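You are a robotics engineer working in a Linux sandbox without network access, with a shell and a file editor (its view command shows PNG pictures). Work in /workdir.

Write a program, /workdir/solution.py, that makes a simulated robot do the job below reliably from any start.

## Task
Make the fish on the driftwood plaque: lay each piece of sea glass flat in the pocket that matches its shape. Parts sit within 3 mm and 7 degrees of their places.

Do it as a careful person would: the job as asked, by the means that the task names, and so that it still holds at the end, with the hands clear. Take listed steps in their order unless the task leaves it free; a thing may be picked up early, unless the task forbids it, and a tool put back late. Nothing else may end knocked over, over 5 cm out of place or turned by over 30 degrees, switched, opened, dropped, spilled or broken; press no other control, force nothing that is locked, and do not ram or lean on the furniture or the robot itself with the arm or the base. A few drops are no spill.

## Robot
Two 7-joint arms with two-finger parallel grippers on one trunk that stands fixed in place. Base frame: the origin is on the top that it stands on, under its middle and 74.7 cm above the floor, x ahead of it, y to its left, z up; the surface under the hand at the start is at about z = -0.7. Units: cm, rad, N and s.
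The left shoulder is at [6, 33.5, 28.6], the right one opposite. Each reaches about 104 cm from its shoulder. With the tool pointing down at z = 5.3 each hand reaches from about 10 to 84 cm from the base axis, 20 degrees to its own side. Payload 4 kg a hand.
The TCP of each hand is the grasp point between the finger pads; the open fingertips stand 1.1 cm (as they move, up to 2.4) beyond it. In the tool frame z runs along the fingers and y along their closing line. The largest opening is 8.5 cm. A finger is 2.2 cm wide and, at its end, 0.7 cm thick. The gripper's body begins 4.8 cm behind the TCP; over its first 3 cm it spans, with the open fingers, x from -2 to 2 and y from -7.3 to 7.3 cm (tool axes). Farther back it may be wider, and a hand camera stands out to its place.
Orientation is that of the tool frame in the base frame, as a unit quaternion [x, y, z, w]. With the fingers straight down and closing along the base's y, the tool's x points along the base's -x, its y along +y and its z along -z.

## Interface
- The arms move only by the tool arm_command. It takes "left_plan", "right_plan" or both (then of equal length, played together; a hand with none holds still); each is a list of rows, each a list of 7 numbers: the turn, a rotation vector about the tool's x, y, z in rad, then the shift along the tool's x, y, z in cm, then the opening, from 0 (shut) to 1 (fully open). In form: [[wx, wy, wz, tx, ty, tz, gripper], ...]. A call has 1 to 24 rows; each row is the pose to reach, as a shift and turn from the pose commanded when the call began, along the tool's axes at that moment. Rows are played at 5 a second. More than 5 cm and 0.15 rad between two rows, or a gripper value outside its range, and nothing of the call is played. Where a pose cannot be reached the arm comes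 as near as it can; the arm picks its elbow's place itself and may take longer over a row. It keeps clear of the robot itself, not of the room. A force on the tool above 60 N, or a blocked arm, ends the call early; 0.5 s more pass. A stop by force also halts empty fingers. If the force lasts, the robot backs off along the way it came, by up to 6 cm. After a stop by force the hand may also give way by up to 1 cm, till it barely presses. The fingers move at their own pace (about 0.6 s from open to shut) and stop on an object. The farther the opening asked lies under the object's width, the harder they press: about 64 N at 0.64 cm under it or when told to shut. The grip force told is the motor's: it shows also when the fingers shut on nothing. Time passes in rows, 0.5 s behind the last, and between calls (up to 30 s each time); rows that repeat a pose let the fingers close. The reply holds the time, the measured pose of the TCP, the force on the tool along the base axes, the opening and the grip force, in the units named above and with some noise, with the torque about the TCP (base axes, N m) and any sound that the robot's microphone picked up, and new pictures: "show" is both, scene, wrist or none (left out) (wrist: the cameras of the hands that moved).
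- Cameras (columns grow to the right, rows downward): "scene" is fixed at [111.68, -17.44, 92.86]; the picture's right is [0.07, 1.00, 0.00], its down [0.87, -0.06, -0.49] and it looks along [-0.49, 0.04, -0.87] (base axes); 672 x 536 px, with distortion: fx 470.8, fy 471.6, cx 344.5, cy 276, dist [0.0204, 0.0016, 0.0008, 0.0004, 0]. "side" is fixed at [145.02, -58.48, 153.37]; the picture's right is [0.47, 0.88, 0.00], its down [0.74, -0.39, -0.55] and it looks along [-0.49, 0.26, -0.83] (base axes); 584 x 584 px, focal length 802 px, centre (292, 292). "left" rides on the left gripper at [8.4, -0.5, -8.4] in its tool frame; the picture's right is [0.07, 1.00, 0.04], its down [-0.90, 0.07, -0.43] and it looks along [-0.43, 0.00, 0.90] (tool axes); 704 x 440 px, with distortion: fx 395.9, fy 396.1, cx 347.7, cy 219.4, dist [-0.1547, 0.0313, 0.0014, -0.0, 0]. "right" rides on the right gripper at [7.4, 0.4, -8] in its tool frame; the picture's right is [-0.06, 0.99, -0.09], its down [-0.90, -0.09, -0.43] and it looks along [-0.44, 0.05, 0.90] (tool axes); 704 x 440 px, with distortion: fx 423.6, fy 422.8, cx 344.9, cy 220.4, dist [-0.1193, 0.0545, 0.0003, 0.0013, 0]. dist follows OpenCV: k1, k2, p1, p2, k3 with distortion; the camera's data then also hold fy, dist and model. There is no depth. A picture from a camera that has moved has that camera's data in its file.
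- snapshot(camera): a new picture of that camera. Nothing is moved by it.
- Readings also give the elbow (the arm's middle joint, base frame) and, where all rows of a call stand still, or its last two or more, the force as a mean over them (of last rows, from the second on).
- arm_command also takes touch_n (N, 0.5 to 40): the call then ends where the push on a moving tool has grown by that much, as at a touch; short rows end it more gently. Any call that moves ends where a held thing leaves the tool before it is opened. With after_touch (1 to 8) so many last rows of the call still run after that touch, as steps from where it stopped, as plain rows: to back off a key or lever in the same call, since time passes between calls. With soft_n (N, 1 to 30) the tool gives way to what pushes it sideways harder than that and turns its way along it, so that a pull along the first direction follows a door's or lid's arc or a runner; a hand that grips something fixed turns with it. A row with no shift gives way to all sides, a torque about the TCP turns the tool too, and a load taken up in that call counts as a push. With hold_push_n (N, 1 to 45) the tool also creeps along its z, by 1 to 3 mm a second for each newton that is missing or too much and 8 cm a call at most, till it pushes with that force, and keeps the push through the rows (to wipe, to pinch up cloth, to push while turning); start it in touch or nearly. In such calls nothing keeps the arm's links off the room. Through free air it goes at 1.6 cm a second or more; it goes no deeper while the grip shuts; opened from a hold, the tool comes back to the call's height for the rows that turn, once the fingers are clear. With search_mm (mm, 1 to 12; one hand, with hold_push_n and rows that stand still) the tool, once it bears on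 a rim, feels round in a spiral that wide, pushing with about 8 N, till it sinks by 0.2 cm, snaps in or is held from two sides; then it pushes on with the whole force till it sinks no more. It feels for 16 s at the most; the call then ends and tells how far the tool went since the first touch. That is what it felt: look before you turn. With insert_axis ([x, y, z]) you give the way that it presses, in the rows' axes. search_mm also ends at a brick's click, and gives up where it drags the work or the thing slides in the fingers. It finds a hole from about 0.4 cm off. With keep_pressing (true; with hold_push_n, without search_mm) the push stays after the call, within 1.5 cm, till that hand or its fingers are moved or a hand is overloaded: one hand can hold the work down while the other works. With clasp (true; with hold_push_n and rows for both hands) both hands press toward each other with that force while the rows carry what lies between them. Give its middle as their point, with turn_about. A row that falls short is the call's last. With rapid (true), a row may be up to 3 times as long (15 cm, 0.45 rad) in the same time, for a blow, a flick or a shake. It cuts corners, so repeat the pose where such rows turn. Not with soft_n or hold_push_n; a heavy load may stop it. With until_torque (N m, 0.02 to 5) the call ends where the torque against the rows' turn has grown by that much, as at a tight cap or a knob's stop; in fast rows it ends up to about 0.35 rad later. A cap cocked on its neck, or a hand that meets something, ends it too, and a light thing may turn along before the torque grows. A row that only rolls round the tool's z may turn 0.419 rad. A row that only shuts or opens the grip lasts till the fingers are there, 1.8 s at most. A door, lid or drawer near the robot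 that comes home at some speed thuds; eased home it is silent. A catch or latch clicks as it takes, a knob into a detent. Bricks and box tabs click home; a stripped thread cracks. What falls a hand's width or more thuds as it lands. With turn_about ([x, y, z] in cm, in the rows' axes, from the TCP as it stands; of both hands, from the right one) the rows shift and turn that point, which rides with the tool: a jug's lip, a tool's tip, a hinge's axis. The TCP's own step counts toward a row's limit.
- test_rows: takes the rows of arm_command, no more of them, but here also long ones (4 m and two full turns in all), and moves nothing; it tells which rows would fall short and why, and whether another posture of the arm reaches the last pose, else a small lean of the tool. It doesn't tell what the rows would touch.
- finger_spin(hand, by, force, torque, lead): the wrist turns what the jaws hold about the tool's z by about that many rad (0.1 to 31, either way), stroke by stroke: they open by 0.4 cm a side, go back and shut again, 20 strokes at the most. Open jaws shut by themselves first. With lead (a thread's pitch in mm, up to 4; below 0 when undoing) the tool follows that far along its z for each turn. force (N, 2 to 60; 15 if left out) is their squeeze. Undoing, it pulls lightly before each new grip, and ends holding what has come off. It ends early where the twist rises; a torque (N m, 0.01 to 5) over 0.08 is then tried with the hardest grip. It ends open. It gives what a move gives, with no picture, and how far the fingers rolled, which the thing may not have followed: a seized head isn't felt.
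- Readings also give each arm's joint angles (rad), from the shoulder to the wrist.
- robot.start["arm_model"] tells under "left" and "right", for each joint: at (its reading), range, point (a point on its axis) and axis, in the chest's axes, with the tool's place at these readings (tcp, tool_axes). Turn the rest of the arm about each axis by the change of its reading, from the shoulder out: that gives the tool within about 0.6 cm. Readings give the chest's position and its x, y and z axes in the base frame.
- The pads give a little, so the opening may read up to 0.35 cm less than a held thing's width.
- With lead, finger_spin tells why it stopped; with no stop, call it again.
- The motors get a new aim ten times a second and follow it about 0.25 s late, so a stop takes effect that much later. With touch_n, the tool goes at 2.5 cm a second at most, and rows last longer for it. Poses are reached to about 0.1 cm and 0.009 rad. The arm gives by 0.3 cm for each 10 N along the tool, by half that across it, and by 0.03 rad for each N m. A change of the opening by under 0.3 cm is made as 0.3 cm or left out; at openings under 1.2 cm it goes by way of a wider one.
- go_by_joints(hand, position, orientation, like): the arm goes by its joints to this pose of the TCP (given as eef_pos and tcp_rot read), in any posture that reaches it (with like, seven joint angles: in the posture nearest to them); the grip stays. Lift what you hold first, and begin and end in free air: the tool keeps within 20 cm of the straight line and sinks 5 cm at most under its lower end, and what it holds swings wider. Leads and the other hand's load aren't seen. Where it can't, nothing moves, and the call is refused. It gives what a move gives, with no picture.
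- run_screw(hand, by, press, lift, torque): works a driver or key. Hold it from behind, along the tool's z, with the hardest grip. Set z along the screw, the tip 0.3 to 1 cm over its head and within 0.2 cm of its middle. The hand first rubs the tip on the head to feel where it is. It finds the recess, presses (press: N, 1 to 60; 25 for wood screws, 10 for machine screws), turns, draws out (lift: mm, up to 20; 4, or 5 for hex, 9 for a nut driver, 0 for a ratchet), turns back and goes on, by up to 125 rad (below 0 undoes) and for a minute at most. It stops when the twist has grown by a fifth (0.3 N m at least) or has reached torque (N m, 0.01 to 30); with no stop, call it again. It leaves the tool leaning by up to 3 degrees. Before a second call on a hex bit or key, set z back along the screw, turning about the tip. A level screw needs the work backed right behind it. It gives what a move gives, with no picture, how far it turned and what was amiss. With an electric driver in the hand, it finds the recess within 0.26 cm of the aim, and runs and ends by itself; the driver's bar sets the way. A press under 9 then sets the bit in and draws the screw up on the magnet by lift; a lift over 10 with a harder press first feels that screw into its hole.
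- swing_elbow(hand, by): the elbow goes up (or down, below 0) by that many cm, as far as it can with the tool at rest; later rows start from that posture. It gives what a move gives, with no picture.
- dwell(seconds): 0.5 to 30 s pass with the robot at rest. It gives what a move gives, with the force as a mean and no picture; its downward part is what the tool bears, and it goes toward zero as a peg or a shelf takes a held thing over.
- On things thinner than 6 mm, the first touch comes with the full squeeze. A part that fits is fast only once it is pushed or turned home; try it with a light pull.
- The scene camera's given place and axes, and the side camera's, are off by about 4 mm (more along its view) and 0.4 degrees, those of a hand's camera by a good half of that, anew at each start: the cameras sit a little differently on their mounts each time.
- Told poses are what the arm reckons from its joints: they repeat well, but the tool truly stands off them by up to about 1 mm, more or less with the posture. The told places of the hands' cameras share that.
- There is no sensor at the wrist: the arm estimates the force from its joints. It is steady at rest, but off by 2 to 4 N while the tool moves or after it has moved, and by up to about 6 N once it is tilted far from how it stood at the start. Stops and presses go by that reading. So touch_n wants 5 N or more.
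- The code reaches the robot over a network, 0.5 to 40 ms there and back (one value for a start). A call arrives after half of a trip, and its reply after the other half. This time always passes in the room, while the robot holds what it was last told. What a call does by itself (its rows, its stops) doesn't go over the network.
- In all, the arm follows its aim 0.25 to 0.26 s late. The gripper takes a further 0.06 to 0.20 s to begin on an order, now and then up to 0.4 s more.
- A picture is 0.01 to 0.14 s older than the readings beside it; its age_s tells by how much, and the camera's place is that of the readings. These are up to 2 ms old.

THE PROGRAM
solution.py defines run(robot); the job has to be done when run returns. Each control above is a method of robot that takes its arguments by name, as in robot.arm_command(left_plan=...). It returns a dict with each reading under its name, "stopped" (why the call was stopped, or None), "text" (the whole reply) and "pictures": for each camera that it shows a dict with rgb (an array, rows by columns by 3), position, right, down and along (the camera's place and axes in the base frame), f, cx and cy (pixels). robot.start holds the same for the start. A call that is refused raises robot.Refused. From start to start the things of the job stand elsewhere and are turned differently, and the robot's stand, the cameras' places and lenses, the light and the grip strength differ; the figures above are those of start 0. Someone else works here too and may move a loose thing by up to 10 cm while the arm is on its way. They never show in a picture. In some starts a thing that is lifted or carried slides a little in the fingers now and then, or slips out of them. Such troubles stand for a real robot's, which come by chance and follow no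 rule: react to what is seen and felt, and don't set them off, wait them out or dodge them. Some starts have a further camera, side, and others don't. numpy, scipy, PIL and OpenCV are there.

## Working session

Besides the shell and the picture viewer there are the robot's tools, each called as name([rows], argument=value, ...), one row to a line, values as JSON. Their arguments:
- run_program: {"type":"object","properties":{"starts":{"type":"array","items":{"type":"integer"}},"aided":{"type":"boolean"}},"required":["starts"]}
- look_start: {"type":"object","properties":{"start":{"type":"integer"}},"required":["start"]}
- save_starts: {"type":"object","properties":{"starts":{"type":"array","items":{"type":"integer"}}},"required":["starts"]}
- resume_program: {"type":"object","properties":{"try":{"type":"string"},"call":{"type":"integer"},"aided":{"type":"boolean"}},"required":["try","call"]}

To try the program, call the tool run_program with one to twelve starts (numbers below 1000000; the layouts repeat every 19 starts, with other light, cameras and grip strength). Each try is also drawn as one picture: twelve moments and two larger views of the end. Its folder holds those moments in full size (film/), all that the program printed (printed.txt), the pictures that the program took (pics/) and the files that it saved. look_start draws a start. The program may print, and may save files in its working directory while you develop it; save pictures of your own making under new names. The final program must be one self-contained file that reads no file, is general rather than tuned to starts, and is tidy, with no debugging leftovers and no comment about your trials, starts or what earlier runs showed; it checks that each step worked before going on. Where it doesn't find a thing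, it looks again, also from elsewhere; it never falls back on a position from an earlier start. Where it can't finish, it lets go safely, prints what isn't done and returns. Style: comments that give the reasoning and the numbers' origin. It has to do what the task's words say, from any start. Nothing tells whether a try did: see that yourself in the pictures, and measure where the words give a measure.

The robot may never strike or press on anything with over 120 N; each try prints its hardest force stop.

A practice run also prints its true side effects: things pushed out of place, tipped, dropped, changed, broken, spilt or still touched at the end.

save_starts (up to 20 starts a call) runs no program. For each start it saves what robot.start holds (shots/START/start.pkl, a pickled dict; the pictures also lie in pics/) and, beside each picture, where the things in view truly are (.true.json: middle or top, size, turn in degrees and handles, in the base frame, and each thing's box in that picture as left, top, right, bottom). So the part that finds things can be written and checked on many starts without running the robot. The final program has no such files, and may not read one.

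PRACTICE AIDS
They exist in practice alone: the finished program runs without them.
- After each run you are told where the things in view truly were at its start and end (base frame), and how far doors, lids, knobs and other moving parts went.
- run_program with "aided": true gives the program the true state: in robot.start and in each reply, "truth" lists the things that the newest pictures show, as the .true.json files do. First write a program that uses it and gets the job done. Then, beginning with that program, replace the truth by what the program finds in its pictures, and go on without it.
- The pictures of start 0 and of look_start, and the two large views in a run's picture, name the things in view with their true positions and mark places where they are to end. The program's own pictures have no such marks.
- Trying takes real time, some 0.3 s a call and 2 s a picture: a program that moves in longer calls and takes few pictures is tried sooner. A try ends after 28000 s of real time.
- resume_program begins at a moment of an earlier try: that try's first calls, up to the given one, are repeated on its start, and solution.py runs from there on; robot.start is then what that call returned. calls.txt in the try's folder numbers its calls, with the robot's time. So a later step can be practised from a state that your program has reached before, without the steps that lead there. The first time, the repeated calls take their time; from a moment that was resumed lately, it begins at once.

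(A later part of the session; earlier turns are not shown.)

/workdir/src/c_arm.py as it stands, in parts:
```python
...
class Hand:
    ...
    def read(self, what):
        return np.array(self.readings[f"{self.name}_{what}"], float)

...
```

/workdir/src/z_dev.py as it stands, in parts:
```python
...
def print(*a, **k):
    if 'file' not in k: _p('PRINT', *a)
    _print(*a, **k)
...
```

run_program(starts=[0,6,2,1], aided=true)

```text
start 0: the program crashed; ended at 0 s after 2 calls; force stops 0; side effects: none; picture: runs/008_start0/film.png
truly, at the start (base frame, cm): sea glass piece middle [59.2, 6.2, 0.1], turned 65.0 degrees; sea glass piece middle [31.3, -19.1, 0.1], turned 139.0 degrees; sea glass piece middle [67.8, 9.2, 0.1], turned 54.0 degrees; sea glass piece middle [31.5, -4.9, 0.1], turned -27.0 degrees; sea glass piece middle [47.4, -28.1, 0.1], turned -131.0 degrees; sea glass piece middle [17.1, -3.9, 0.1], turned 16.0 degrees; sea glass piece middle [99.6, -12.1, 0.1], turned -51.0 degrees; sea glass piece middle [64.3, -29.5, 0.1], turned -10.0 degrees; sea glass piece middle [72.9, -41.3, 0.1], turned 121.0 degrees; sea glass piece middle [16.0, -19.6, 0.1], turned 145.0 degrees; driftwood plaque middle [53.3, -7.2, 0.4], turned -14.0 degrees; pottery shard middle [20.7, 8.6, -0.3], turned 19.0 degrees; plant saucer middle [25.2, 31.6, 0.7], turned -2.0 degrees
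truly, at the end (base frame, cm): sea glass piece middle [59.2, 6.2, 0.1], turned 65.0 degrees; sea glass piece middle [31.3, -19.1, 0.1], turned 139.0 degrees; sea glass piece middle [67.8, 9.2, 0.1], turned 54.0 degrees; sea glass piece middle [31.5, -4.9, 0.1], turned -27.0 degrees; sea glass piece middle [47.4, -28.1, 0.1], turned -131.0 degrees; sea glass piece middle [17.1, -3.9, 0.1], turned 16.0 degrees; sea glass piece middle [99.6, -12.1, 0.1], turned -51.0 degrees; sea glass piece middle [64.3, -29.5, 0.1], turned -10.0 degrees; sea glass piece middle [72.9, -41.3, 0.1], turned 121.0 degrees; sea glass piece middle [16.0, -19.6, 0.1], turned 145.0 degrees; driftwood plaque middle [53.3, -7.2, 0.4], turned -14.0 degrees; pottery shard middle [20.7, 8.6, -0.3], turned 19.0 degrees; plant saucer middle [25.2, 31.6, 0.7], turned -2.0 degrees
sim 0 s, real 3 s, cpu 2 s
Traceback (most recent call last):
  File "solution.py", line 1482, in run
    try: _run(_Robot(robot))
         ~~~~^^^^^^^^^^^^^^^
  File "solution.py", line 1411, in run
    Job(robot).work()
    ~~~~~~~~~~~~~~~^^
  File "solution.py", line 1379, in work
    self.survey(self.calibrate() + self.fixed_views())
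                ~~~~~~~~~~~~~~^^
  File "solution.py", line 1095, in calibrate
    view = self.look_at(hand, self.plaque[:3, 3], distance, [pitch], yaws)
  File "solution.py", line 1072, in look_at
    hand.reach(np.array(tools))
    ~~~~~~~~~~^^^^^^^^^^^^^^^^^
  File "solution.py", line 755, in reach
    raise Setback(f"the {self.name} hand can't get there")
<run_path>.Setback: the left hand can't get there

start 6: the program ran to its end; ended at 494 s after 249 calls; force stops 0; side effects: none; picture: runs/008_start6/film.png
truly, at the start (base frame, cm): sea glass piece middle [32.9, -50.6, 0.1], turned -97.0 degrees; sea glass piece middle [33.8, -28.5, 0.1], turned -122.0 degrees; sea glass piece middle [24.0, 25.2, 0.1], turned 164.0 degrees; sea glass piece middle [44.5, -27.3, 0.1], turned -71.0 degrees; sea glass piece middle [16.3, 9.0, 0.1], turned 132.0 degrees; sea glass piece middle [-8.9, -11.4, 0.1], turned -101.0 degrees; sea glass piece middle [2.5, -18.7, 0.1], turned 0.0 degrees; sea glass piece middle [-10.7, 7.4, 0.1], turned -1.0 degrees; sea glass piece middle [16.8, -45.0, 0.1], turned -68.0 degrees; sea glass piece middle [37.6, -13.7, 0.1], turned -72.0 degrees; driftwood plaque middle [20.5, -11.7, 0.4], turned -58.0 degrees; pottery shard middle [52.9, -33.5, -0.2], turned 98.0 degrees
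truly, at the end (base frame, cm): sea glass piece middle [15.0, -2.5, 1.6], turned -59.0 degrees; sea glass piece middle [17.2, -6.2, 1.6], turned -58.0 degrees; sea glass piece middle [18.9, -9.0, 1.6], turned -58.0 degrees; sea glass piece middle [20.6, -11.8, 1.6], turned -58.0 degrees; sea glass piece middle [22.9, -15.2, 1.6], turned -58.0 degrees; sea glass piece middle [27.7, -18.3, 1.6], turned -57.0 degrees; sea glass piece middle [23.2, -20.9, 1.6], turned -58.0 degrees; sea glass piece middle [24.3, -7.7, 1.6], turned -58.0 degrees; sea glass piece middle [14.4, -12.0, 1.6], turned -59.0 degrees; sea glass piece middle [19.1, 0.7, 1.6], turned -58.0 degrees
the right hand can't get there
the right hand can't get there
empty []
sim 494 s, real 394 s, cpu 42 s

start 2: the program ran to its end; ended at 434 s after 222 calls; force stops 0; side effects: none; picture: runs/008_start2/film.png
truly, at the start (base frame, cm): sea glass piece middle [43.7, -29.6, 0.0], turned -97.0 degrees; sea glass piece middle [50.5, -11.8, 0.0], turned -21.0 degrees; sea glass piece middle [14.9, 2.8, 0.0], turned 179.0 degrees; sea glass piece middle [24.8, -36.6, 0.0], turned 146.0 degrees; sea glass piece middle [57.7, 10.5, 0.0], turned -77.0 degrees; sea glass piece middle [14.2, -18.9, 0.0], turned 56.0 degrees; sea glass piece middle [30.0, 33.1, 0.0], turned 124.0 degrees; sea glass piece middle [24.9, 22.2, 0.0], turned 17.0 degrees; sea glass piece middle [13.3, 24.6, 0.0], turned -150.0 degrees; sea glass piece middle [46.4, 2.4, 0.0], turned -79.0 degrees; pottery shard middle [38.5, 31.1, -0.4], turned -13.0 degrees; driftwood plaque middle [32.2, -4.1, 0.3], turned -88.0 degrees; plant saucer middle [63.7, 34.5, 0.6], turned -137.0 degrees
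truly, at the end (base frame, cm): sea glass piece middle [31.9, 7.7, 1.6], turned -88.0 degrees; sea glass piece middle [32.0, 2.9, 1.6], turned -87.0 degrees; sea glass piece middle [32.0, -0.7, 1.6], turned -88.0 degrees; sea glass piece middle [32.2, -4.4, 1.6], turned -88.0 degrees; sea glass piece middle [32.5, -8.9, 1.6], turned -88.0 degrees; sea glass piece middle [35.5, -14.6, 1.6], turned -88.0 degrees; sea glass piece middle [29.9, -14.6, 1.6], turned -88.0 degrees; sea glass piece middle [38.1, -2.4, 1.6], turned -88.0 degrees; sea glass piece middle [26.1, -1.2, 1.6], turned -88.0 degrees; sea glass piece middle [37.6, 8.5, 1.6], turned -89.0 degrees
the middle slice has shifted in the fingers
empty []
sim 434 s, real 340 s, cpu 29 s

start 1: the program ran to its end; ended at 547 s after 286 calls; force stops 0; side effects: none; picture: runs/008_start1/film.png
truly, at the start (base frame, cm): sea glass piece middle [27.2, -23.8, 0.3], turned 54.0 degrees; sea glass piece middle [13.5, 2.7, 0.3], turned 85.0 degrees; sea glass piece middle [46.4, 20.4, 0.3], turned 177.0 degrees; sea glass piece middle [55.4, -2.5, 0.3], turned -26.0 degrees; sea glass piece middle [14.9, 26.3, 0.3], turned -148.0 degrees; sea glass piece middle [30.3, -10.0, 0.3], turned 150.0 degrees; sea glass piece middle [8.9, 13.0, 0.3], turned 102.0 degrees; sea glass piece middle [14.3, 55.9, 0.3], turned 43.0 degrees; sea glass piece middle [53.2, 16.0, 0.3], turned 54.0 degrees; sea glass piece middle [45.4, 35.3, 0.3], turned -140.0 degrees; pottery shard middle [35.7, 44.5, 0.0], turned -46.0 degrees; plant saucer middle [53.3, 52.5, 0.9], turned -71.0 degrees; driftwood plaque middle [33.2, 11.1, 0.6], turned -80.0 degrees; pottery shard middle [49.3, -25.2, 0.0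], turned -93.0 degrees
truly, at the end (base frame, cm): sea glass piece middle [31.4, 21.9, 1.8], turned -80.0 degrees; sea glass piece middle [32.2, 17.6, 1.8], turned -80.0 degrees; sea glass piece middle [32.7, 14.3, 1.8], turned -80.0 degrees; sea glass piece middle [33.2, 10.9, 1.8], turned -80.0 degrees; sea glass piece middle [34.1, 6.8, 1.8], turned -80.0 degrees; sea glass piece middle [37.5, 1.9, 1.8], turned -80.0 degrees; sea glass piece middle [32.3, 1.2, 1.8], turned -80.0 degrees; sea glass piece middle [38.5, 13.4, 1.8], turned -80.0 degrees; sea glass piece middle [27.2, 13.1, 1.8], turned -82.0 degrees; sea glass piece middle [36.7, 23.4, 1.8], turned -79.0 degrees
the bubble has shifted in the fingers
the middle slice has shifted in the fingers
the belly fin doesn't sink into its pocket
the tail root has shifted in the fingers
empty []
sim 547 s, real 439 s, cpu 35 s
```

```bash
cd /workdir && cat > rep.py <<'E'
import sys,glob,re,numpy as np
def vec(l): return np.array(re.findall(r'\[([^\]]*)\]',l)[-1].split(),float)
for a in sys.argv[1:]:
  for d in sorted(glob.glob('runs/%03d_*'%int(a))):
    L=open(d+'/dev.log').read().split('\n');print('==',d);row=None
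    for l in L:
        w=l.split()
        if len(w)<2:continue
        if w[1]=='mounts':print('  ',l[l.index('('):])
        elif w[1]=='PLAN':pl='%s %s%s c%s'%(w[2],w[3][0],' RELAY lean '+w[11] if 'RELAY' in l else '',w[5])
        elif w[1]=='FEEL' and w[2].startswith('take'):
            if row:print(row)
            row='%4.0f '%float(w[0])+pl
        elif w[1]=='fit_glass' and 'measure' in l:row+=' h%s/%+.0f'%(w[5][1:],vec(l)[0]*100)
        elif w[1]=='fit_glass' and 'lay_in' in l:row+=' home%s/%.0f'%(w[5][1:],np.linalg.norm(vec(l)[:2])*100)
        elif w[1]=='fit_plaque' and row:row+=' p%s'%w[4][1:]
        elif w[1]=='FEEL' and w[2].startswith('lay'):row+=' Z%+.0f'%((vec(l)[2]-.3)*100)
        elif w[1] in('PRINT','REFUSED','Traceback'):
            if row:row+=' !%s '%w[0]+' '.join(w[2:])[:70]
            else:print(l[:150])
    print(row)
E
python3 rep.py 8; grep -B6 -A8 "can't get" runs/008_start6/dev.log | cut -c1-170 | head -50
```

```text
== runs/008_start0
   0.0 Traceback (most recent call last):
None
== runs/008_start1
   (33.22 11.10 1.62 -80.0) scale 0.9799 [0.024 0.019 0.018 0.027 0.017 0.025]
  73 #3 l c4.6 h.88/+16 p.92 h.80/+12 Z-8 home.81/3
  97 #9 l c4.1 h.99/+2 p.91 h.90/+30 !106.1 the bubble has shifted in the fingers
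 125 #9 l c1.7 h.96/+8 p.00 h.86/-4 Z-4 home.75/5
 146 #2 l c7.0 h.98/+7 p.97 h.97/-44 !157.4 the middle slice has shifted in the fingers
 176 #2 l c3.7 h.97/+8 p.97 h.96/+1 Z-7 home.76/5
 197 #8 l c9.6 h.00/+3 p.95 h.98/-10 Z+27 Z+47 Z+44 Z+31 Z+44 Z+26 Z+46 Z+44 !227.7 the belly fin doesn't sink into its pocket
 247 #8 l c2.6 h.98/-0 p.98 h.97/+10 Z-5 home.66/3
 271 #0 l c10.3 h.90/+9 p.91 h.95/-3 Z-9 home.86/3
 309 #6 r c11.4 h.82/+3 p.91 h.94/+4 Z-3 home.88/5
 345 #7 l c30.8 h.94/+2 p.95 h.84/-1 Z-3 home.86/8
 374 #4 l RELAY lean 0.60 c52.3
 403 #4 r c6.1 h.92/+23 !406.2 the tail root has shifted in the fingers
 424 #4 r c5.7 h.82/+8 p.87 h.83/-10 Z+11 home.93/10
 458 #5 l c9.0 h.69/+1 p.99 h.93/-1 Z-5 home.98/1
 492 #1 l RELAY lean 0.60 c55.2
 518 #1 l c8.6 h.00/+0 p.97 h.92/+2 Z-4 home.70/8 !547.2 empty []
== runs/008_start2
   (32.22 -4.10 1.42 -87.9) scale 1.0496 [0.032 0.024 0.021 0.029 0.02  0.023]
  72 #9 r c1.8 h.92/+7 p.92 h.85/-2 Z-1 home.69/20
  95 #0 r c3.4 h.91/+5 p.90 h.98/-0 Z-2 home.99/5
 119 #4 r c4.1 h.86/+7 p.90 h.83/-2 Z-4 home.91/5
 146 #7 r c5.3 h.92/+0 p.91 h.72/-0 Z-3 home.88/5
 173 #1 r c5.4 h.93/-0 p.97 h.90/-5 Z+1 home.97/5
 206 #3 l c15.6 h.87/-1 p.99 h.94/+0 Z+2 home.88/5
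 234 #5 l c11.8 h.86/+3 p.98 h.87/-9 Z+8 home.95/7
 269 #6 r c11.9 h.84/+2 p.85 h.91/-6 Z-2 home.99/8
 302 #2 r RELAY lean 0.45 c50.8
 331 #2 l c2.3 h.97/+5 p.00 h.58/+23 !337.7 the middle slice has shifted in the fingers
 355 #2 l c3.0 h.96/+3 p.96 h.95/+2 Z-2 home.96/7
 379 #8 l RELAY lean 0.60 c54.1
 408 #8 r c5.1 h.97/+10 p.97 h.90/+0 Z-4 home.70/1 !434.5 empty []
== runs/008_start6
   (20.50 -11.63 1.47 -58.2) scale 0.9446 [0.052 0.024 0.042 0.024 0.02  0.017]
  62 #3 r c3.0 h.85/+4 p.96 h.83/-0 Z+0 home.82/7
  87 #9 r c6.6 h.96/+6 p.98 h.72/-1 Z+0 home.78/4
 113 #1 r c7.1 h.00/+1 p.93 h.00/+4 Z-2 home.92/4
 136 #4 r c9.9 h.85/-1 p.86 h.88/-1 Z-3 home.91/11
 178 #6 l c11.1 h.87/+9 p.91 h.94/+4 Z-0 home.87/4
 206 #5 l c18.0 h.89/+8 p.82 h.73/+7 Z-1 home.95/9
 243 #0 r c13.2 h.94/+3 !247.2 the right hand can't get there
 265 #0 r c22.9 h.93/+4 !268.7 the right hand can't get there
 286 #0 r c32.9 h.93/+4 p.96 h.88/+5 Z-2 home.99/2
 316 #2 r RELAY lean 0.45 c51.5
 338 #2 r c11.3 h.99/+2 p.94 h.99/-6 Z-2 home.99/2
 375 #8 r RELAY lean 0.30 c51.4
 405 #8 l c5.0 h.90/+1 p.80 h.92/+1 Z+0 home.88/6
 439 #7 r RELAY lean 0.45 c57.9
 465 #7 r c2.3 h.93/+6 p.97 h.73/+1 Z-3 home.71/4 !493.6 empty []
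 243.3 FEEL take False rest [-0.027 -0.007 -0.035]
 244.9   . arm r set_gap<take [33.09, -51.01, 2.3] F [-0.5, 1.0, 1.0] gap 4.72 20.2 q3 -0.02  
 246.2   . arm r move<take [33.1, -50.99, 6.68] F [0.3, -2.1, -1.9] gap 4.72 20.6 q3 -0.05  
 247.2   . arm r look<lay_in [33.09, -51.0, 6.64] F [0.2, -2.0, -1.7] gap 4.72 21.0 q3 -0.05  
 247.2 VIEW 38 lay_in
 247.2 fit_glass measure_load<lay_in v38 agree 0.94 vis 1.00 [ 0.032 -0.018 -0.007 -0.     0.003  0.004]
 247.2 PRINT the right hand can't get there
 247.9   . arm r move<recover [33.09, -51.0, 6.65] F [0.2, -2.1, -1.8] gap 4.72 21.2 q3 -0.05  
 250.9   . go_ r travel<reach<set_down<recover [29.36, -45.0, 6.59] F [0.9, -1.6, -0.2] gap 4.72 20.9 dq 0.04  
 255.4   . arm r feel_to<set_down<recover [29.36, -45.01, 2.32] F [0.9, -1.2, -0.2] gap 4.72 21.4 q3 -0.01 stopped in row 19 (right hand): the force on the tool changed b
 255.4 FEEL set_down<recover True rest [-0.011  0.002  0.414]
 256.7   . arm r set_gap<let_go<set_down<recover [29.36, -45.01, 2.32] F [0.8, -1.4, -0.6] gap 5.12 0.1 q3 -0.01  
 258.1   . arm r move<let_go<set_down<recover [29.41, -45.03, 6.64] F [0.9, -0.6, -1.7] gap 5.12 0.1 q3 -0.05  
 259.4   . arm r look<set_down<recover [29.33, -44.97, 6.63] F [0.5, 0.4, -1.8] gap 8.53 0.1 q3 -0.05  
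 259.4 VIEW 39 set_down<recover
--
 265.1 FEEL take False rest [-0.029 -0.031 -0.035]
 266.4   . arm r set_gap<take [29.41, -45.01, 2.31] F [0.0, -1.5, 0.1] gap 4.72 21.1 q3 -0.02  
 267.8   . arm r move<take [29.38, -45.05, 6.72] F [1.1, -2.7, -1.4] gap 4.72 20.6 q3 -0.03  
 268.7   . arm r look<lay_in [29.37, -45.02, 6.68] F [1.0, -2.6, -1.8] gap 4.72 21.4 q3 -0.03  
 268.7 VIEW 41 lay_in
 268.7 fit_glass measure_load<lay_in v41 agree 0.93 vis 1.00 [ 0.039  0.014 -0.008  0.     0.003  0.004]
 268.7 PRINT the right hand can't get there
 269.4   . arm r move<recover [29.38, -45.03, 6.69] F [1.1, -2.6, -1.7] gap 4.72 20.7 q3 -0.03  
 272.0   . go_ r travel<reach<set_down<recover [29.38, -45.03, 6.69] F [0.9, -2.7, -1.8] gap 4.72 20.6 dq 0.04  
 276.5   . arm r feel_to<set_down<recover [29.4, -45.02, 2.32] F [-0.7, 0.4, 0.1] gap 4.72 21.0 q3 -0.01 stopped in row 19 (right hand): the force on the tool changed by 
 276.5 FEEL set_down<recover True rest [ 0.007 -0.035  0.403]
 278.0   . arm r set_gap<let_go<set_down<recover [29.4, -45.02, 2.32] F [-0.7, 0.1, -0.4] gap 5.12 0.2 q3 -0.01  
 279.3   . arm r move<let_go<set_down<recover [29.34, -45.03, 6.62] F [1.1, -1.1, 0.0] gap 5.16 0.1 q3 -0.04  
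 280.6   . arm r look<set_down<recover [29.34, -45.03, 6.61] F [1.0, -1.1, -0.3] gap 8.53 0.0 q3 -0.04  
 280.6 VIEW 42 set_down<recover
```

```bash
cd /workdir && wc -l src/*.py && cat src/a_head.py src/b_view.py
```

```text
  176 src/a_head.py
  337 src/b_view.py
  377 src/c_arm.py
   88 src/d_grip.py
  431 src/e_job.py
   48 src/exp1.py
   49 src/kin0.py
   73 src/z_dev.py
 1579 total
"""Lay the ten pieces of sea glass in the pockets of the driftwood fish plaque.

A pocket is only 1 mm wider than its piece on each side, while a hand camera's told place is off
by 2 mm or more. So both hand cameras are first calibrated on the empty plaque. Then each piece is
found by its tint, told from the others by its outline, gripped, measured again between the fingers,
lined up with the pocket as the same camera sees it, and lowered till the arm feels the floor. A
piece that can't be taken upright by a hand that also reaches its pocket is first moved to a free
spot. Units: cm, rad, N. A pose is a 4 x 4 matrix, in the base frame unless its name says otherwise.
"""
import itertools
from dataclasses import dataclass, replace
from functools import cached_property, partial

import cv2
import numpy as np
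from scipy.ndimage import gaussian_filter1d, maximum_filter1d
from scipy.optimize import least_squares
from scipy.sparse.csgraph import dijkstra
from scipy.spatial.distance import cdist
from scipy.spatial.transform import Rotation

# ---------------------------------------------------------------------------------------------
# The fish's design
# ---------------------------------------------------------------------------------------------

# Rims of the pockets, anticlockwise, from the middle of the top of a plaque 32 cm long; traced from
# hand-camera pictures. Plaque and glass come in one common scale, which is measured on the spot.
POCKETS = {
    "head": [(-9.27, -2.63), (-8.76, 0.46), (-9.36, 2.82), (-11.49, 2.29), (-13.87, -0.82), (-12.59, -2.01)],
    "front slice": [(-4.87, -3.03), (-6.11, 3.11), (-7.87, 2.89), (-8.39, -2.71)],
    "middle slice": [(-2.58, -3.02), (-1.54, 0.79), (-1.86, 3.0), (-5.05, 3.11), (-4.12, -3.02)],
    "rear slice": [(-1.61, -2.94), (2.01, -2.19), (1.39, 2.48), (-0.88, 2.92)],
    "tail root": [(2.34, 2.33), (2.97, -2.03), (6.33, -0.98), (6.77, 0.85)],
    "upper tail fin": [(7.51, 0.31), (10.47, 0.42), (12.87, 5.22), (11.31, 5.12), (7.72, 2.15)],
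    "lower tail fin": [(12.45, -4.62), (10.46, -0.85), (7.51, -0.43), (7.72, -2.18), (10.89, -4.84)],
    "back fin": [(1.3, 6.31), (-0.6, 7.26), (-2.88, 6.54), (-4.61, 4.49), (1.08, 4.06)],
    "belly fin": [(-0.95, -7.43), (-1.14, -4.18), (-5.38, -4.29), (-4.54, -6.18)],
    "bubble": [(-11.54, 3.96), (-9.61, 6.93), (-10.95, 7.26), (-13.33, 6.13), (-13.87, 4.4)],
}
NAMES = list(POCKETS)
RIMS = [np.array(rim) for rim in POCKETS.values()]
PLAQUE_HALF = np.array([16.0, 9.62])
PLAQUE_OUTLINE = PLAQUE_HALF * [[-1, -1], [1, -1], [1, 1], [-1, 1]]
PLAQUE_HEIGHT = 2.04
POCKET_DEPTH = 0.5
GLASS_HEIGHT = 1.4
PLAY = 0.11           # between a piece and the wall of its pocket
CORNER = 0.37         # radius of a piece's corners
BEVEL = 0.11          # radius of its worn upper and lower edges

X_AXIS, Y_AXIS, Z_AXIS = np.eye(3)


class Setback(Exception):
    """A step did not work out; the caller may try another way."""


# ---------------------------------------------------------------------------------------------
# Geometry
# ---------------------------------------------------------------------------------------------

def length(vectors):
    return np.linalg.norm(vectors, axis=-1)


def unit(vectors):
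    return vectors / np.maximum(length(vectors), 1e-9)[..., None]


def wrap(angle):
    return (angle + np.pi) % (2 * np.pi) - np.pi


def compass(count):
    """Evenly spread directions in the plane."""
    angles = np.arange(count) * 2 * np.pi / count
    return np.column_stack([np.cos(angles), np.sin(angles)])


def at_height(points, z):
    points = np.asarray(points, float)
    return np.concatenate([points, np.full(points.shape[:-1] + (1,), z)], -1)


def turn(axis, angle):
    """Rotation matrix about one axis, or a stack of them for many angles."""
    cross = np.cross(np.eye(3), unit(axis))
    angle = np.asarray(angle, float)[..., None, None]
    return np.eye(3) + np.sin(angle) * cross + (1 - np.cos(angle)) * (cross @ cross)


def make_pose(rot, place):
    pose = np.eye(4)
    pose[:3, :3], pose[:3, 3] = rot, place
    return pose


def flat_pose(place, yaw=0.0):
    return make_pose(turn(Z_AXIS, yaw), place)


def step_pose(step):
    """The pose for six numbers: a shift, then a rotation vector."""
    return make_pose(Rotation.from_rotvec(step[3:]).as_matrix(), step[:3])


def step_between(start, end):
    """The six numbers that lead from one pose to another, in the first one's axes."""
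    change = np.linalg.inv(start) @ end
    return np.concatenate([change[:3, 3], Rotation.from_matrix(change[:3, :3]).as_rotvec()])


def raised(pose, by):
    return flat_pose(by * Z_AXIS) @ pose


def yaw_of(pose):
    return np.arctan2(pose[1, 0], pose[0, 0])


def tilt_of(pose):
    return np.arccos(np.clip(pose[2, 2], -1, 1))


def apply(pose, points):
    """Points as placed by a pose, or by each of a stack of poses."""
    shift = pose[:3, 3] if pose.ndim == 2 else pose[..., None, :3, 3]
    return points @ np.swapaxes(pose[..., :3, :3], -1, -2) + shift


def footprint(pose, polygon):
    """Plan view of a polygon that lies in a pose's xy plane."""
    return apply(pose, at_height(polygon, 0))[..., :2]


def normals(polygon):
    """Outward normals of an anticlockwise polygon's sides."""
    sides = np.roll(polygon, -1, 0) - polygon
    return unit(np.column_stack([sides[:, 1], -sides[:, 0]]))


def inset(polygon, by):
    after = normals(polygon)
    before = np.roll(after, 1, 0)
    return polygon - by * (after + before) / (1 + (after * before).sum(1))[:, None]


def rounded(core, radius):
    """A polygon grown by a radius, with five points to each corner."""
    after = normals(core)
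    share = np.linspace(0, 1, 5)[:, None]
    arcs = unit(np.roll(after, 1, 0)[:, None] * (1 - share) + after[:, None] * share)
    return (core[:, None] + radius * arcs).reshape(-1, 2)


def centroid(polygon):
    moments = cv2.moments(polygon.astype(np.float32))
    return np.array([moments["m10"], moments["m01"]]) / moments["m00"]


def outside(polygon, points):
    """How far points lie outside a convex polygon in plan; below zero inside it."""
    ways = normals(polygon)
    return (points[..., :2] @ ways.T - (polygon * ways).sum(1)).max(-1)


def along_sides(polygon, spacing):
    """Points on a polygon's sides, 3 mm clear of its blunt corners, and their outward normals."""
    points, outward = [], []
    for start, end, normal in zip(polygon, np.roll(polygon, -1, 0), normals(polygon)):
        for way in np.arange(0.3, length(end - start) - 0.3, spacing):
            points.append(start + way * unit(end - start))
            outward.append(normal)
    return np.array(points), np.array(outward)


# ---------------------------------------------------------------------------------------------
# Pictures
# ---------------------------------------------------------------------------------------------

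class View:
    """A picture and its camera.

    Colours are taken as logarithms: shade then changes mostly `light`, and glass shifts `tint` by
    the same amount whatever lies behind it and whatever the camera's colour cast is.
    """

    def __init__(self, picture, correction=np.eye(4)):
        axes = np.column_stack([picture["right"], picture["down"], picture["along"]])
        self.told = make_pose(Rotation.from_matrix(axes).as_matrix(), picture["position"])
        self.pose = self.told @ correction
        self.focal = np.array([picture["f"], picture.get("fy", picture["f"])], float)
        self.centre = np.array([picture["cx"], picture["cy"]], float)
        self.lens = np.array(picture.get("dist", np.zeros(5)), float)
        # The 15 grey levels added keep the grain of black parts from blowing up.
        colour = np.log(cv2.GaussianBlur(np.asarray(picture["rgb"], np.float32), (0, 0), 0.7) + 15)
        self.light = colour.mean(2)
        self.tint = colour @ unit(np.float32([[1, -1, 0], [1, 1, -2]])).T
        self.hidden = np.zeros(self.light.shape, np.uint8)

    def project(self, points):
        local = (points - self.pose[:3, 3]) @ self.pose[:3, :3]
        depth = np.maximum(local[..., 2], 1e-3)
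        x, y = local[..., 0] / depth, local[..., 1] / depth
        # No lens here sees past 1.5 focal lengths off its axis; beyond, the polynomial would fold back.
        beyond = np.maximum(np.hypot(x, y) / 1.5, 1)
        x, y = x / beyond, y / beyond
        k1, k2, p1, p2, k3 = self.lens
        r2 = x * x + y * y
        gain = 1 + r2 * (k1 + r2 * (k2 + r2 * k3))
        bent = np.stack([x * gain + 2 * p1 * x * y + p2 * (r2 + 2 * x * x),
                         y * gain + 2 * p2 * x * y + p1 * (r2 + 2 * y * y)], -1)
        return bent * np.minimum(beyond, 10)[..., None] * self.focal + self.centre

    def on_plane(self, pixels, z):
        """Where the rays through these pixels meet the level z."""
        plain = ((np.asarray(pixels, float) - self.centre) / self.focal).reshape(-1, 1, 2)
        rays = at_height(cv2.undistortPoints(plain, np.eye(3), self.lens)[:, 0], 1) @ self.pose[:3, :3].T
        return self.pose[:3, 3] + rays * ((z - self.pose[2, 3]) / np.minimum(rays[:, 2:], -1e-3))

    def zoom(self, point):
        """Pixels to a centimetre at a point."""
        return self.focal[0] / max((point - self.pose[:3, 3]) @ self.pose[:3, 2], 1.0)

    def shows(self, pixels):
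        """Whether pixels lie in the picture and aren't marked as hidden."""
        return sample(self.hidden, pixels, 255) == 0

    def hide(self, points, margin=0.0):
        """Mark what lies behind a convex body, and within a margin (cm) of it."""
        points = points[(points - self.pose[:3, 3]) @ self.pose[:3, 2] > 0]
        if not len(points):
            return
        hull = cv2.convexHull(self.project(points).astype(np.int32))
        cv2.fillConvexPoly(self.hidden, hull, 255)
        cv2.polylines(self.hidden, [hull], True, 255, 1 + int(2 * margin * self.zoom(points.mean(0))))

    def hide_balls(self, balls):
        for centre, radius in zip(balls[:, :3], balls[:, 3]):
            if (centre - self.pose[:3, 3]) @ self.pose[:3, 2] > radius:
                ray = unit(centre - self.pose[:3, 3])
                across = unit(np.cross(ray, self.pose[:3, 0]))
                self.hide(centre + radius * compass(12) @ [across, np.cross(ray, across)])


def sample(image, pixels, outside=np.nan):
    """An image's values between its pixels."""
    grid = np.asarray(pixels, np.float32)
    values = cv2.remap(image, grid.reshape(len(grid), -1, 2), None, cv2.INTER_LINEAR,
                       borderValue=(outside,) * 4)
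    return values.reshape(grid.shape[:-1] + image.shape[2:])


def plan_grid(middle, half, cell):
    """Points of a square plan; the first index runs along y, the second along x."""
    ticks = np.arange(-round(half / cell), round(half / cell) + 1) * cell
    return np.stack(np.meshgrid(middle[0] + ticks, middle[1] + ticks), -1)


def find_edges(view, image, pixels, ways, reach, least, falling=False):
    """Search along `ways` for the farthest sharp step within `reach` pixels of each pixel.

    A step must change the image by `least` a pixel, downward if `falling`. Returns the pixels of
    the steps, where one was found, and where the picture allowed a search at all.
    """
    offsets = np.arange(-reach - 1, reach + 1.01, 0.25)
    lines = pixels[:, None] + offsets[:, None] * ways[:, None]
    visible = view.shows(lines).all(1)
    slope = 4 * gaussian_filter1d(np.nan_to_num(sample(image, lines)), 2.5, order=1, mode="nearest")
    slope = -slope if falling else np.abs(slope)
    before, middle, after = slope[:, 3:-5], slope[:, 4:-4], slope[:, 5:-3]
    # Sharpening rings a strong step with weak ones, so a step must also reach a share of the strongest.
    peaks = (middle > before) & (middle >= after) & (middle > np.maximum(least, 0.25 * middle.max(1))[:, None])
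    at = np.arange(len(pixels)), peaks.shape[1] - 1 - peaks[:, ::-1].argmax(1)
    bend = np.minimum(before[at] - 2 * middle[at] + after[at], -1e-9)
    offset = offsets[4:-4][at[1]] + 0.25 * np.clip((before[at] - after[at]) / (2 * bend), -1, 1)
    return pixels + offset[:, None] * ways, visible & peaks.any(1), visible


@dataclass
class Fit:
    pose: np.ndarray
    agreement: float        # share of the visible outline at which the picture has an edge
    visible: float          # share of the outline that is in view


def fit_outline(view, guess, doubt, outline, reaches, tolerance):
    """Shift and turn a body till its outline lies on the picture's edges.

    `doubt` says how far off each of the six numbers of the guess may be, in the body's axes.
    outline(pose, reach) gives points of the body, their normals in the picture, their weights
    (1 / pixels) and what find_edges found for them. The search narrows through `reaches` (cm).
    """
    zoom = view.zoom(guess[:3, 3])
    step = np.zeros(6)
    for reach in np.maximum(np.multiply(reaches, zoom), 2.0):
        points, ways, weights, (edges, found, visible) = outline(guess @ step_pose(step), reach)
        for _ in range(4):
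            miss, *probes = [((view.project(apply(guess @ step_pose(step + probe), points)) - edges) * ways).sum(1)
                             for probe in 1e-4 * np.eye(7, 6, -1)]
            slopes = (np.array(probes) - miss) / 1e-4
            trust = found * weights ** 2 / (1 + (4 * miss / reach) ** 2)     # stray edges count little
            stiffness = np.diag(1 / np.square(doubt))
            step -= np.linalg.solve(slopes * trust @ slopes.T + stiffness, slopes @ (trust * miss) + stiffness @ step)
    agrees = found & (np.abs(miss) < max(tolerance * zoom, 1.0))
    return Fit(guess @ step_pose(step), weights[agrees].sum() / max(weights[visible].sum(), 1e-9), visible.mean())


# ---------------------------------------------------------------------------------------------
# The plaque
# ---------------------------------------------------------------------------------------------

def match_plaque(view, middle, half, cell, yaws, scales, empty):
    """Slide the pattern of pale pockets in dark wood over a plan view. Returns score, pose, scale."""
    grid = plan_grid(middle, half + 23, cell)       # 23 cm holds the largest plaque's corners
    blur = 1.2 / cell                               # about the width of the wood between two pockets
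    pixels = view.project(at_height(grid, middle[2]))
    shown = view.shows(pixels).astype(np.float32)
    light = sample(view.light, pixels, 0) * shown
    around = cv2.GaussianBlur(light, (0, 0), blur) / (cv2.GaussianBlur(shown, (0, 0), blur) + 1e-6)
    plan = np.tanh((light - around) / 0.15) * shown
    size = round(23 / cell)
    best = (-np.inf, None, None)
    for yaw, scale in itertools.product(yaws, scales):
        pattern = np.full((2 * size + 1,) * 2, 255, np.uint8)
        for polygon, shade in [(PLAQUE_OUTLINE, 0)] + [(RIMS[index], 255) for index in empty]:
            corners = footprint(flat_pose([size, size, 0], yaw), inset(polygon * scale / cell, 0.5))
            cv2.fillConvexPoly(pattern, np.int32(corners * 16), shade, cv2.LINE_AA, 4)
        pattern = np.float32(pattern) - cv2.GaussianBlur(np.float32(pattern), (0, 0), blur)
        _, score, _, (x, y) = cv2.minMaxLoc(cv2.matchTemplate(plan, pattern / np.abs(pattern).sum(), cv2.TM_CCORR))
        if score > best[0]:
            best = (score, flat_pose(at_height(grid[y + size, x + size], middle[2]), yaw), scale)
    return best


def search_plaque(view, guess, half, degrees, scales, empty):
    """Find the plaque within `half` cm and so many degrees of a guess, first coarsely, then to about 2 mm."""
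    yaws = yaw_of(guess) + np.radians(np.arange(-degrees, degrees + 1, 5))
    _, pose, scale = match_plaque(view, guess[:3, 3], half, 0.5, yaws, scales, empty)
    finer = scale * np.linspace(0.96, 1.04, 9) if len(scales) > 1 else scales
    return match_plaque(view, pose[:3, 3], 1.5, 0.2, yaw_of(pose) + np.radians(np.arange(-4, 5)), finer, empty)


def fit_plaque(view, guess, scale, empty, doubt, reaches, focus=None):
    """Fit the rims of the empty pockets and the plaque's border; pocket `focus` counts most.

    Walls and cast shadows give further edges beyond a rim, so the search starts on the wood and
    takes the first step, bright or dark. The wood's grain stays under 0.02 a pixel.
    """
    border, outward = along_sides(PLAQUE_OUTLINE * scale, 0.7)
    parts = [(border, -outward, 1.0)]
    parts += [(*along_sides(RIMS[index] * scale, 0.2), 2.5 if index == focus else 1.0) for index in empty]
    pivot = flat_pose(at_height([0, 0] if focus is None else centroid(RIMS[focus]) * scale, 0))
    points = at_height(np.vstack([part[0] for part in parts]), 0) - pivot[:3, 3]
    to_wood = at_height(np.vstack([part[1] for part in parts]), 0)
    weights = np.concatenate([np.full(len(part[0]), part[2]) for part in parts])

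    def outline(pose, reach):
        pixels = view.project(apply(pose, points))
        along = unit(view.project(apply(pose, points + 0.05 * np.cross(Z_AXIS, to_wood))) - pixels)
        ways = np.column_stack([-along[:, 1], along[:, 0]])
        return points, ways, weights, find_edges(view, view.light, pixels, ways, reach, 0.03)

    fit = fit_outline(view, guess @ pivot, doubt, outline, reaches, 0.04)
    return Fit(fit.pose @ np.linalg.inv(pivot), fit.agreement, fit.visible)


def solve_mounts(sightings, scale):
    """Find the errors of the cameras' mounts, and the plaque's true pose and scale.

    A sighting is (hand's number, the camera's told pose, the plaque's pose in the camera, were it
    of the given scale). All must put the plaque in one place. Also returns each one's misfit (cm).
    """
    marks = at_height(PLAQUE_OUTLINE * 0.6, 0)
    first = sightings[0][1] @ sightings[0][2]

    def misses(values):
        true = apply(flat_pose(values[:3], values[3]), marks * values[4])
        mounts = values[5:].reshape(2, 6)
        return np.array([apply(told @ step_pose(mounts[hand]), apply(seen, marks) * values[4]) - true
                         for hand, told, seen in sightings])

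    # Told poses scatter by 0.4 mm with the posture; mounts are off by some 2.5 mm and 0.25 degrees.
    mount_doubt = np.tile(np.repeat([0.25, 0.0045], 3), 2)
    start = np.concatenate([first[:3, 3], [yaw_of(first), 1], np.zeros(12)])
    values = least_squares(lambda v: np.append(misses(v) / 0.06, v[5:] / mount_doubt), start, loss="soft_l1").x
    return ([step_pose(mount) for mount in values[5:].reshape(2, 6)], flat_pose(values[:3], values[3]),
            scale * values[4], length(misses(values)).mean(1))


# ---------------------------------------------------------------------------------------------
# The glass
# ---------------------------------------------------------------------------------------------

class Shape:
    """One piece. Its frame has the plaque's axes when it is home, and lies mid-piece."""

    def __init__(self, index, scale):
        self.index, self.name = index, NAMES[index]
        self.height = GLASS_HEIGHT * scale
        middle = centroid(RIMS[index])
        self.core = (inset(RIMS[index], PLAY + CORNER) - middle) * scale
        self.outline = rounded(self.core, CORNER * scale)
        self.solid = np.vstack([at_height(rounded(self.core, (CORNER - BEVEL * (1 - out)) * scale),
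                                          side * (GLASS_HEIGHT / 2 - BEVEL * (1 - up)) * scale)
                                for side in (-1, 1) for out, up in compass(8)[:3]])
        self.home = flat_pose(at_height(middle * scale, self.height / 2 - POCKET_DEPTH * scale))


@dataclass(eq=False)
class Piece:
    """A piece as last seen."""
    shape: Shape
    pose: np.ndarray
    hue: np.ndarray         # the direction in which it shifts the tint
    agreement: float
    zoom: float             # of the picture that showed it

    @property
    def place(self):
        return self.pose[:3, 3]

    @property
    def solid(self):
        return apply(self.pose, self.shape.solid)

    @property
    def outline(self):
        return footprint(self.pose, self.shape.outline)


def fit_glass(view, solid, hue, guess, doubt, reaches):
    """Fit the silhouette of a convex solid to where its tint ends."""
    image = view.tint @ np.float32(hue)

    def outline(pose, reach):
        corners = view.project(apply(pose, solid))
        hull = cv2.convexHull(np.float32(corners), returnPoints=False)[:, 0]
        ends = np.roll(hull, -1)
        way = np.append(0, np.cumsum(length(corners[ends] - corners[hull])))
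        side, share = np.divmod(np.interp(np.arange(120) / 120 * way[-1], way, np.arange(len(way))), 1)
        side = np.minimum(side.astype(int), len(hull) - 1)
        points = solid[hull[side]] * (1 - share[:, None]) + solid[ends[side]] * share[:, None]
        ways = normals(corners[hull])[side]
        # A side seen at under 15 degrees mirrors the table, so its lower edge is three times less sure.
        rays = points - apply(np.linalg.inv(pose), view.pose[:3, 3])
        slant = np.abs(unit(np.cross(rays, solid[ends[side]] - solid[hull[side]]))[:, 2])
        edges = find_edges(view, image, view.project(apply(pose, points)), ways, reach, 0.008, falling=True)
        return points, ways, np.interp(slant + (points[:, 2] > 0), [0.22, 0.34], [0.25, 0.75]), edges

    return fit_outline(view, guess, doubt, outline, reaches, 0.07)


def tinted_blobs(view, z):
    """Convex patches, of a piece's size at the level z, whose tint ends sharply all round.

    The table's own tint drifts with light and shade by as much as pale glass differs from it, so
    all thresholds are tried along twelve hues. Returns (hue, outlines at its thresholds) for each.
    """
    found = []
    for number, hue in enumerate(np.float32(compass(12))):
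        image = cv2.GaussianBlur(view.tint @ hue, (0, 0), 0.8)
        for level in np.arange(np.percentile(image[::4, ::4], 30) + 0.02, image.max(), 0.025)[:20]:
            for contour in cv2.findContours(np.uint8(image > level), cv2.RETR_LIST, cv2.CHAIN_APPROX_NONE)[0]:
                if not 20 < len(contour) < 900:
                    continue
                hull = cv2.convexHull(contour)[:, 0]
                area = cv2.contourArea(contour)
                if area < max(30, 0.85 * cv2.contourArea(hull)):
                    continue
                middle = centroid(hull)
                # The pieces show 6 to 21 square cm, less at a slant or when partly hidden.
                if not 3 < area / view.zoom(view.on_plane(middle, z)[0]) ** 2 < 32:
                    continue
                out = 3 * unit(contour[:, 0] - middle)
                contrast = np.percentile(np.nan_to_num(sample(image, contour[:, 0] - out)
                                                       - sample(image, contour[:, 0] + out)), 30)
                if contrast > 0.035 and view.shows(middle[None])[0]:
                    found.append((contrast, number, middle, hull))
    blobs = []
    while found:
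        _, number, middle, hull = max(found, key=lambda blob: blob[0])
        same = [length(blob[2] - middle) < 0.5 * np.sqrt(cv2.contourArea(hull)) for blob in found]
        blobs.append((compass(12)[number], [blob[3] for blob in itertools.compress(found, same) if blob[1] == number]))
        found = [blob for blob, taken in zip(found, same) if not taken]
    return blobs


def recognise(view, hue, outlines, shapes, ground):
    """The piece, lying flat at the level `ground`, whose silhouette explains a blob best."""
    ways = compass(32)
    spans = np.array([(outline @ ways.T).max(0) for outline in outlines])
    middle = view.on_plane(centroid(outlines[0]), ground + shapes[0].height / 2)[0]
    yaws = np.radians(np.arange(0, 360, 4))
    guesses = []
    for shape in shapes:
        pixels = view.project(shape.solid @ turn(Z_AXIS, -yaws) + middle)
        # Compare how far blob and silhouette extend in each direction, less what a shift explains.
        miss = spans[:, None] - (pixels @ ways.T).max(1)
        shift = miss @ ways * 2 / len(ways)
        error = (miss - shift @ ways.T).std(2) + 0.5 * np.abs(miss.mean(2))
        best = error.min(0)
        for at in np.flatnonzero((best <= np.roll(best, 1)) & (best < np.roll(best, -1))):
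            place = view.on_plane(view.project(middle) + shift[error[:, at].argmin(), at], middle[2])[0]
            guesses.append((best[at], shape, flat_pose(place, yaws[at])))
    pieces = []
    for error, shape, guess in sorted(guesses, key=lambda guess: guess[0])[:4]:
        fit = fit_glass(view, shape.solid, hue, guess, [0.5, 0.5, 0.01, 0.002, 0.002, 0.2], [0.3, 0.15, 0.12])
        agreement = fit.agreement * min(1.0, fit.visible + 0.1)
        pieces.append((agreement - error / view.zoom(middle), Piece(shape, fit.pose, hue, agreement, view.zoom(middle))))
    return max(pieces, key=lambda piece: piece[0])[1]
```

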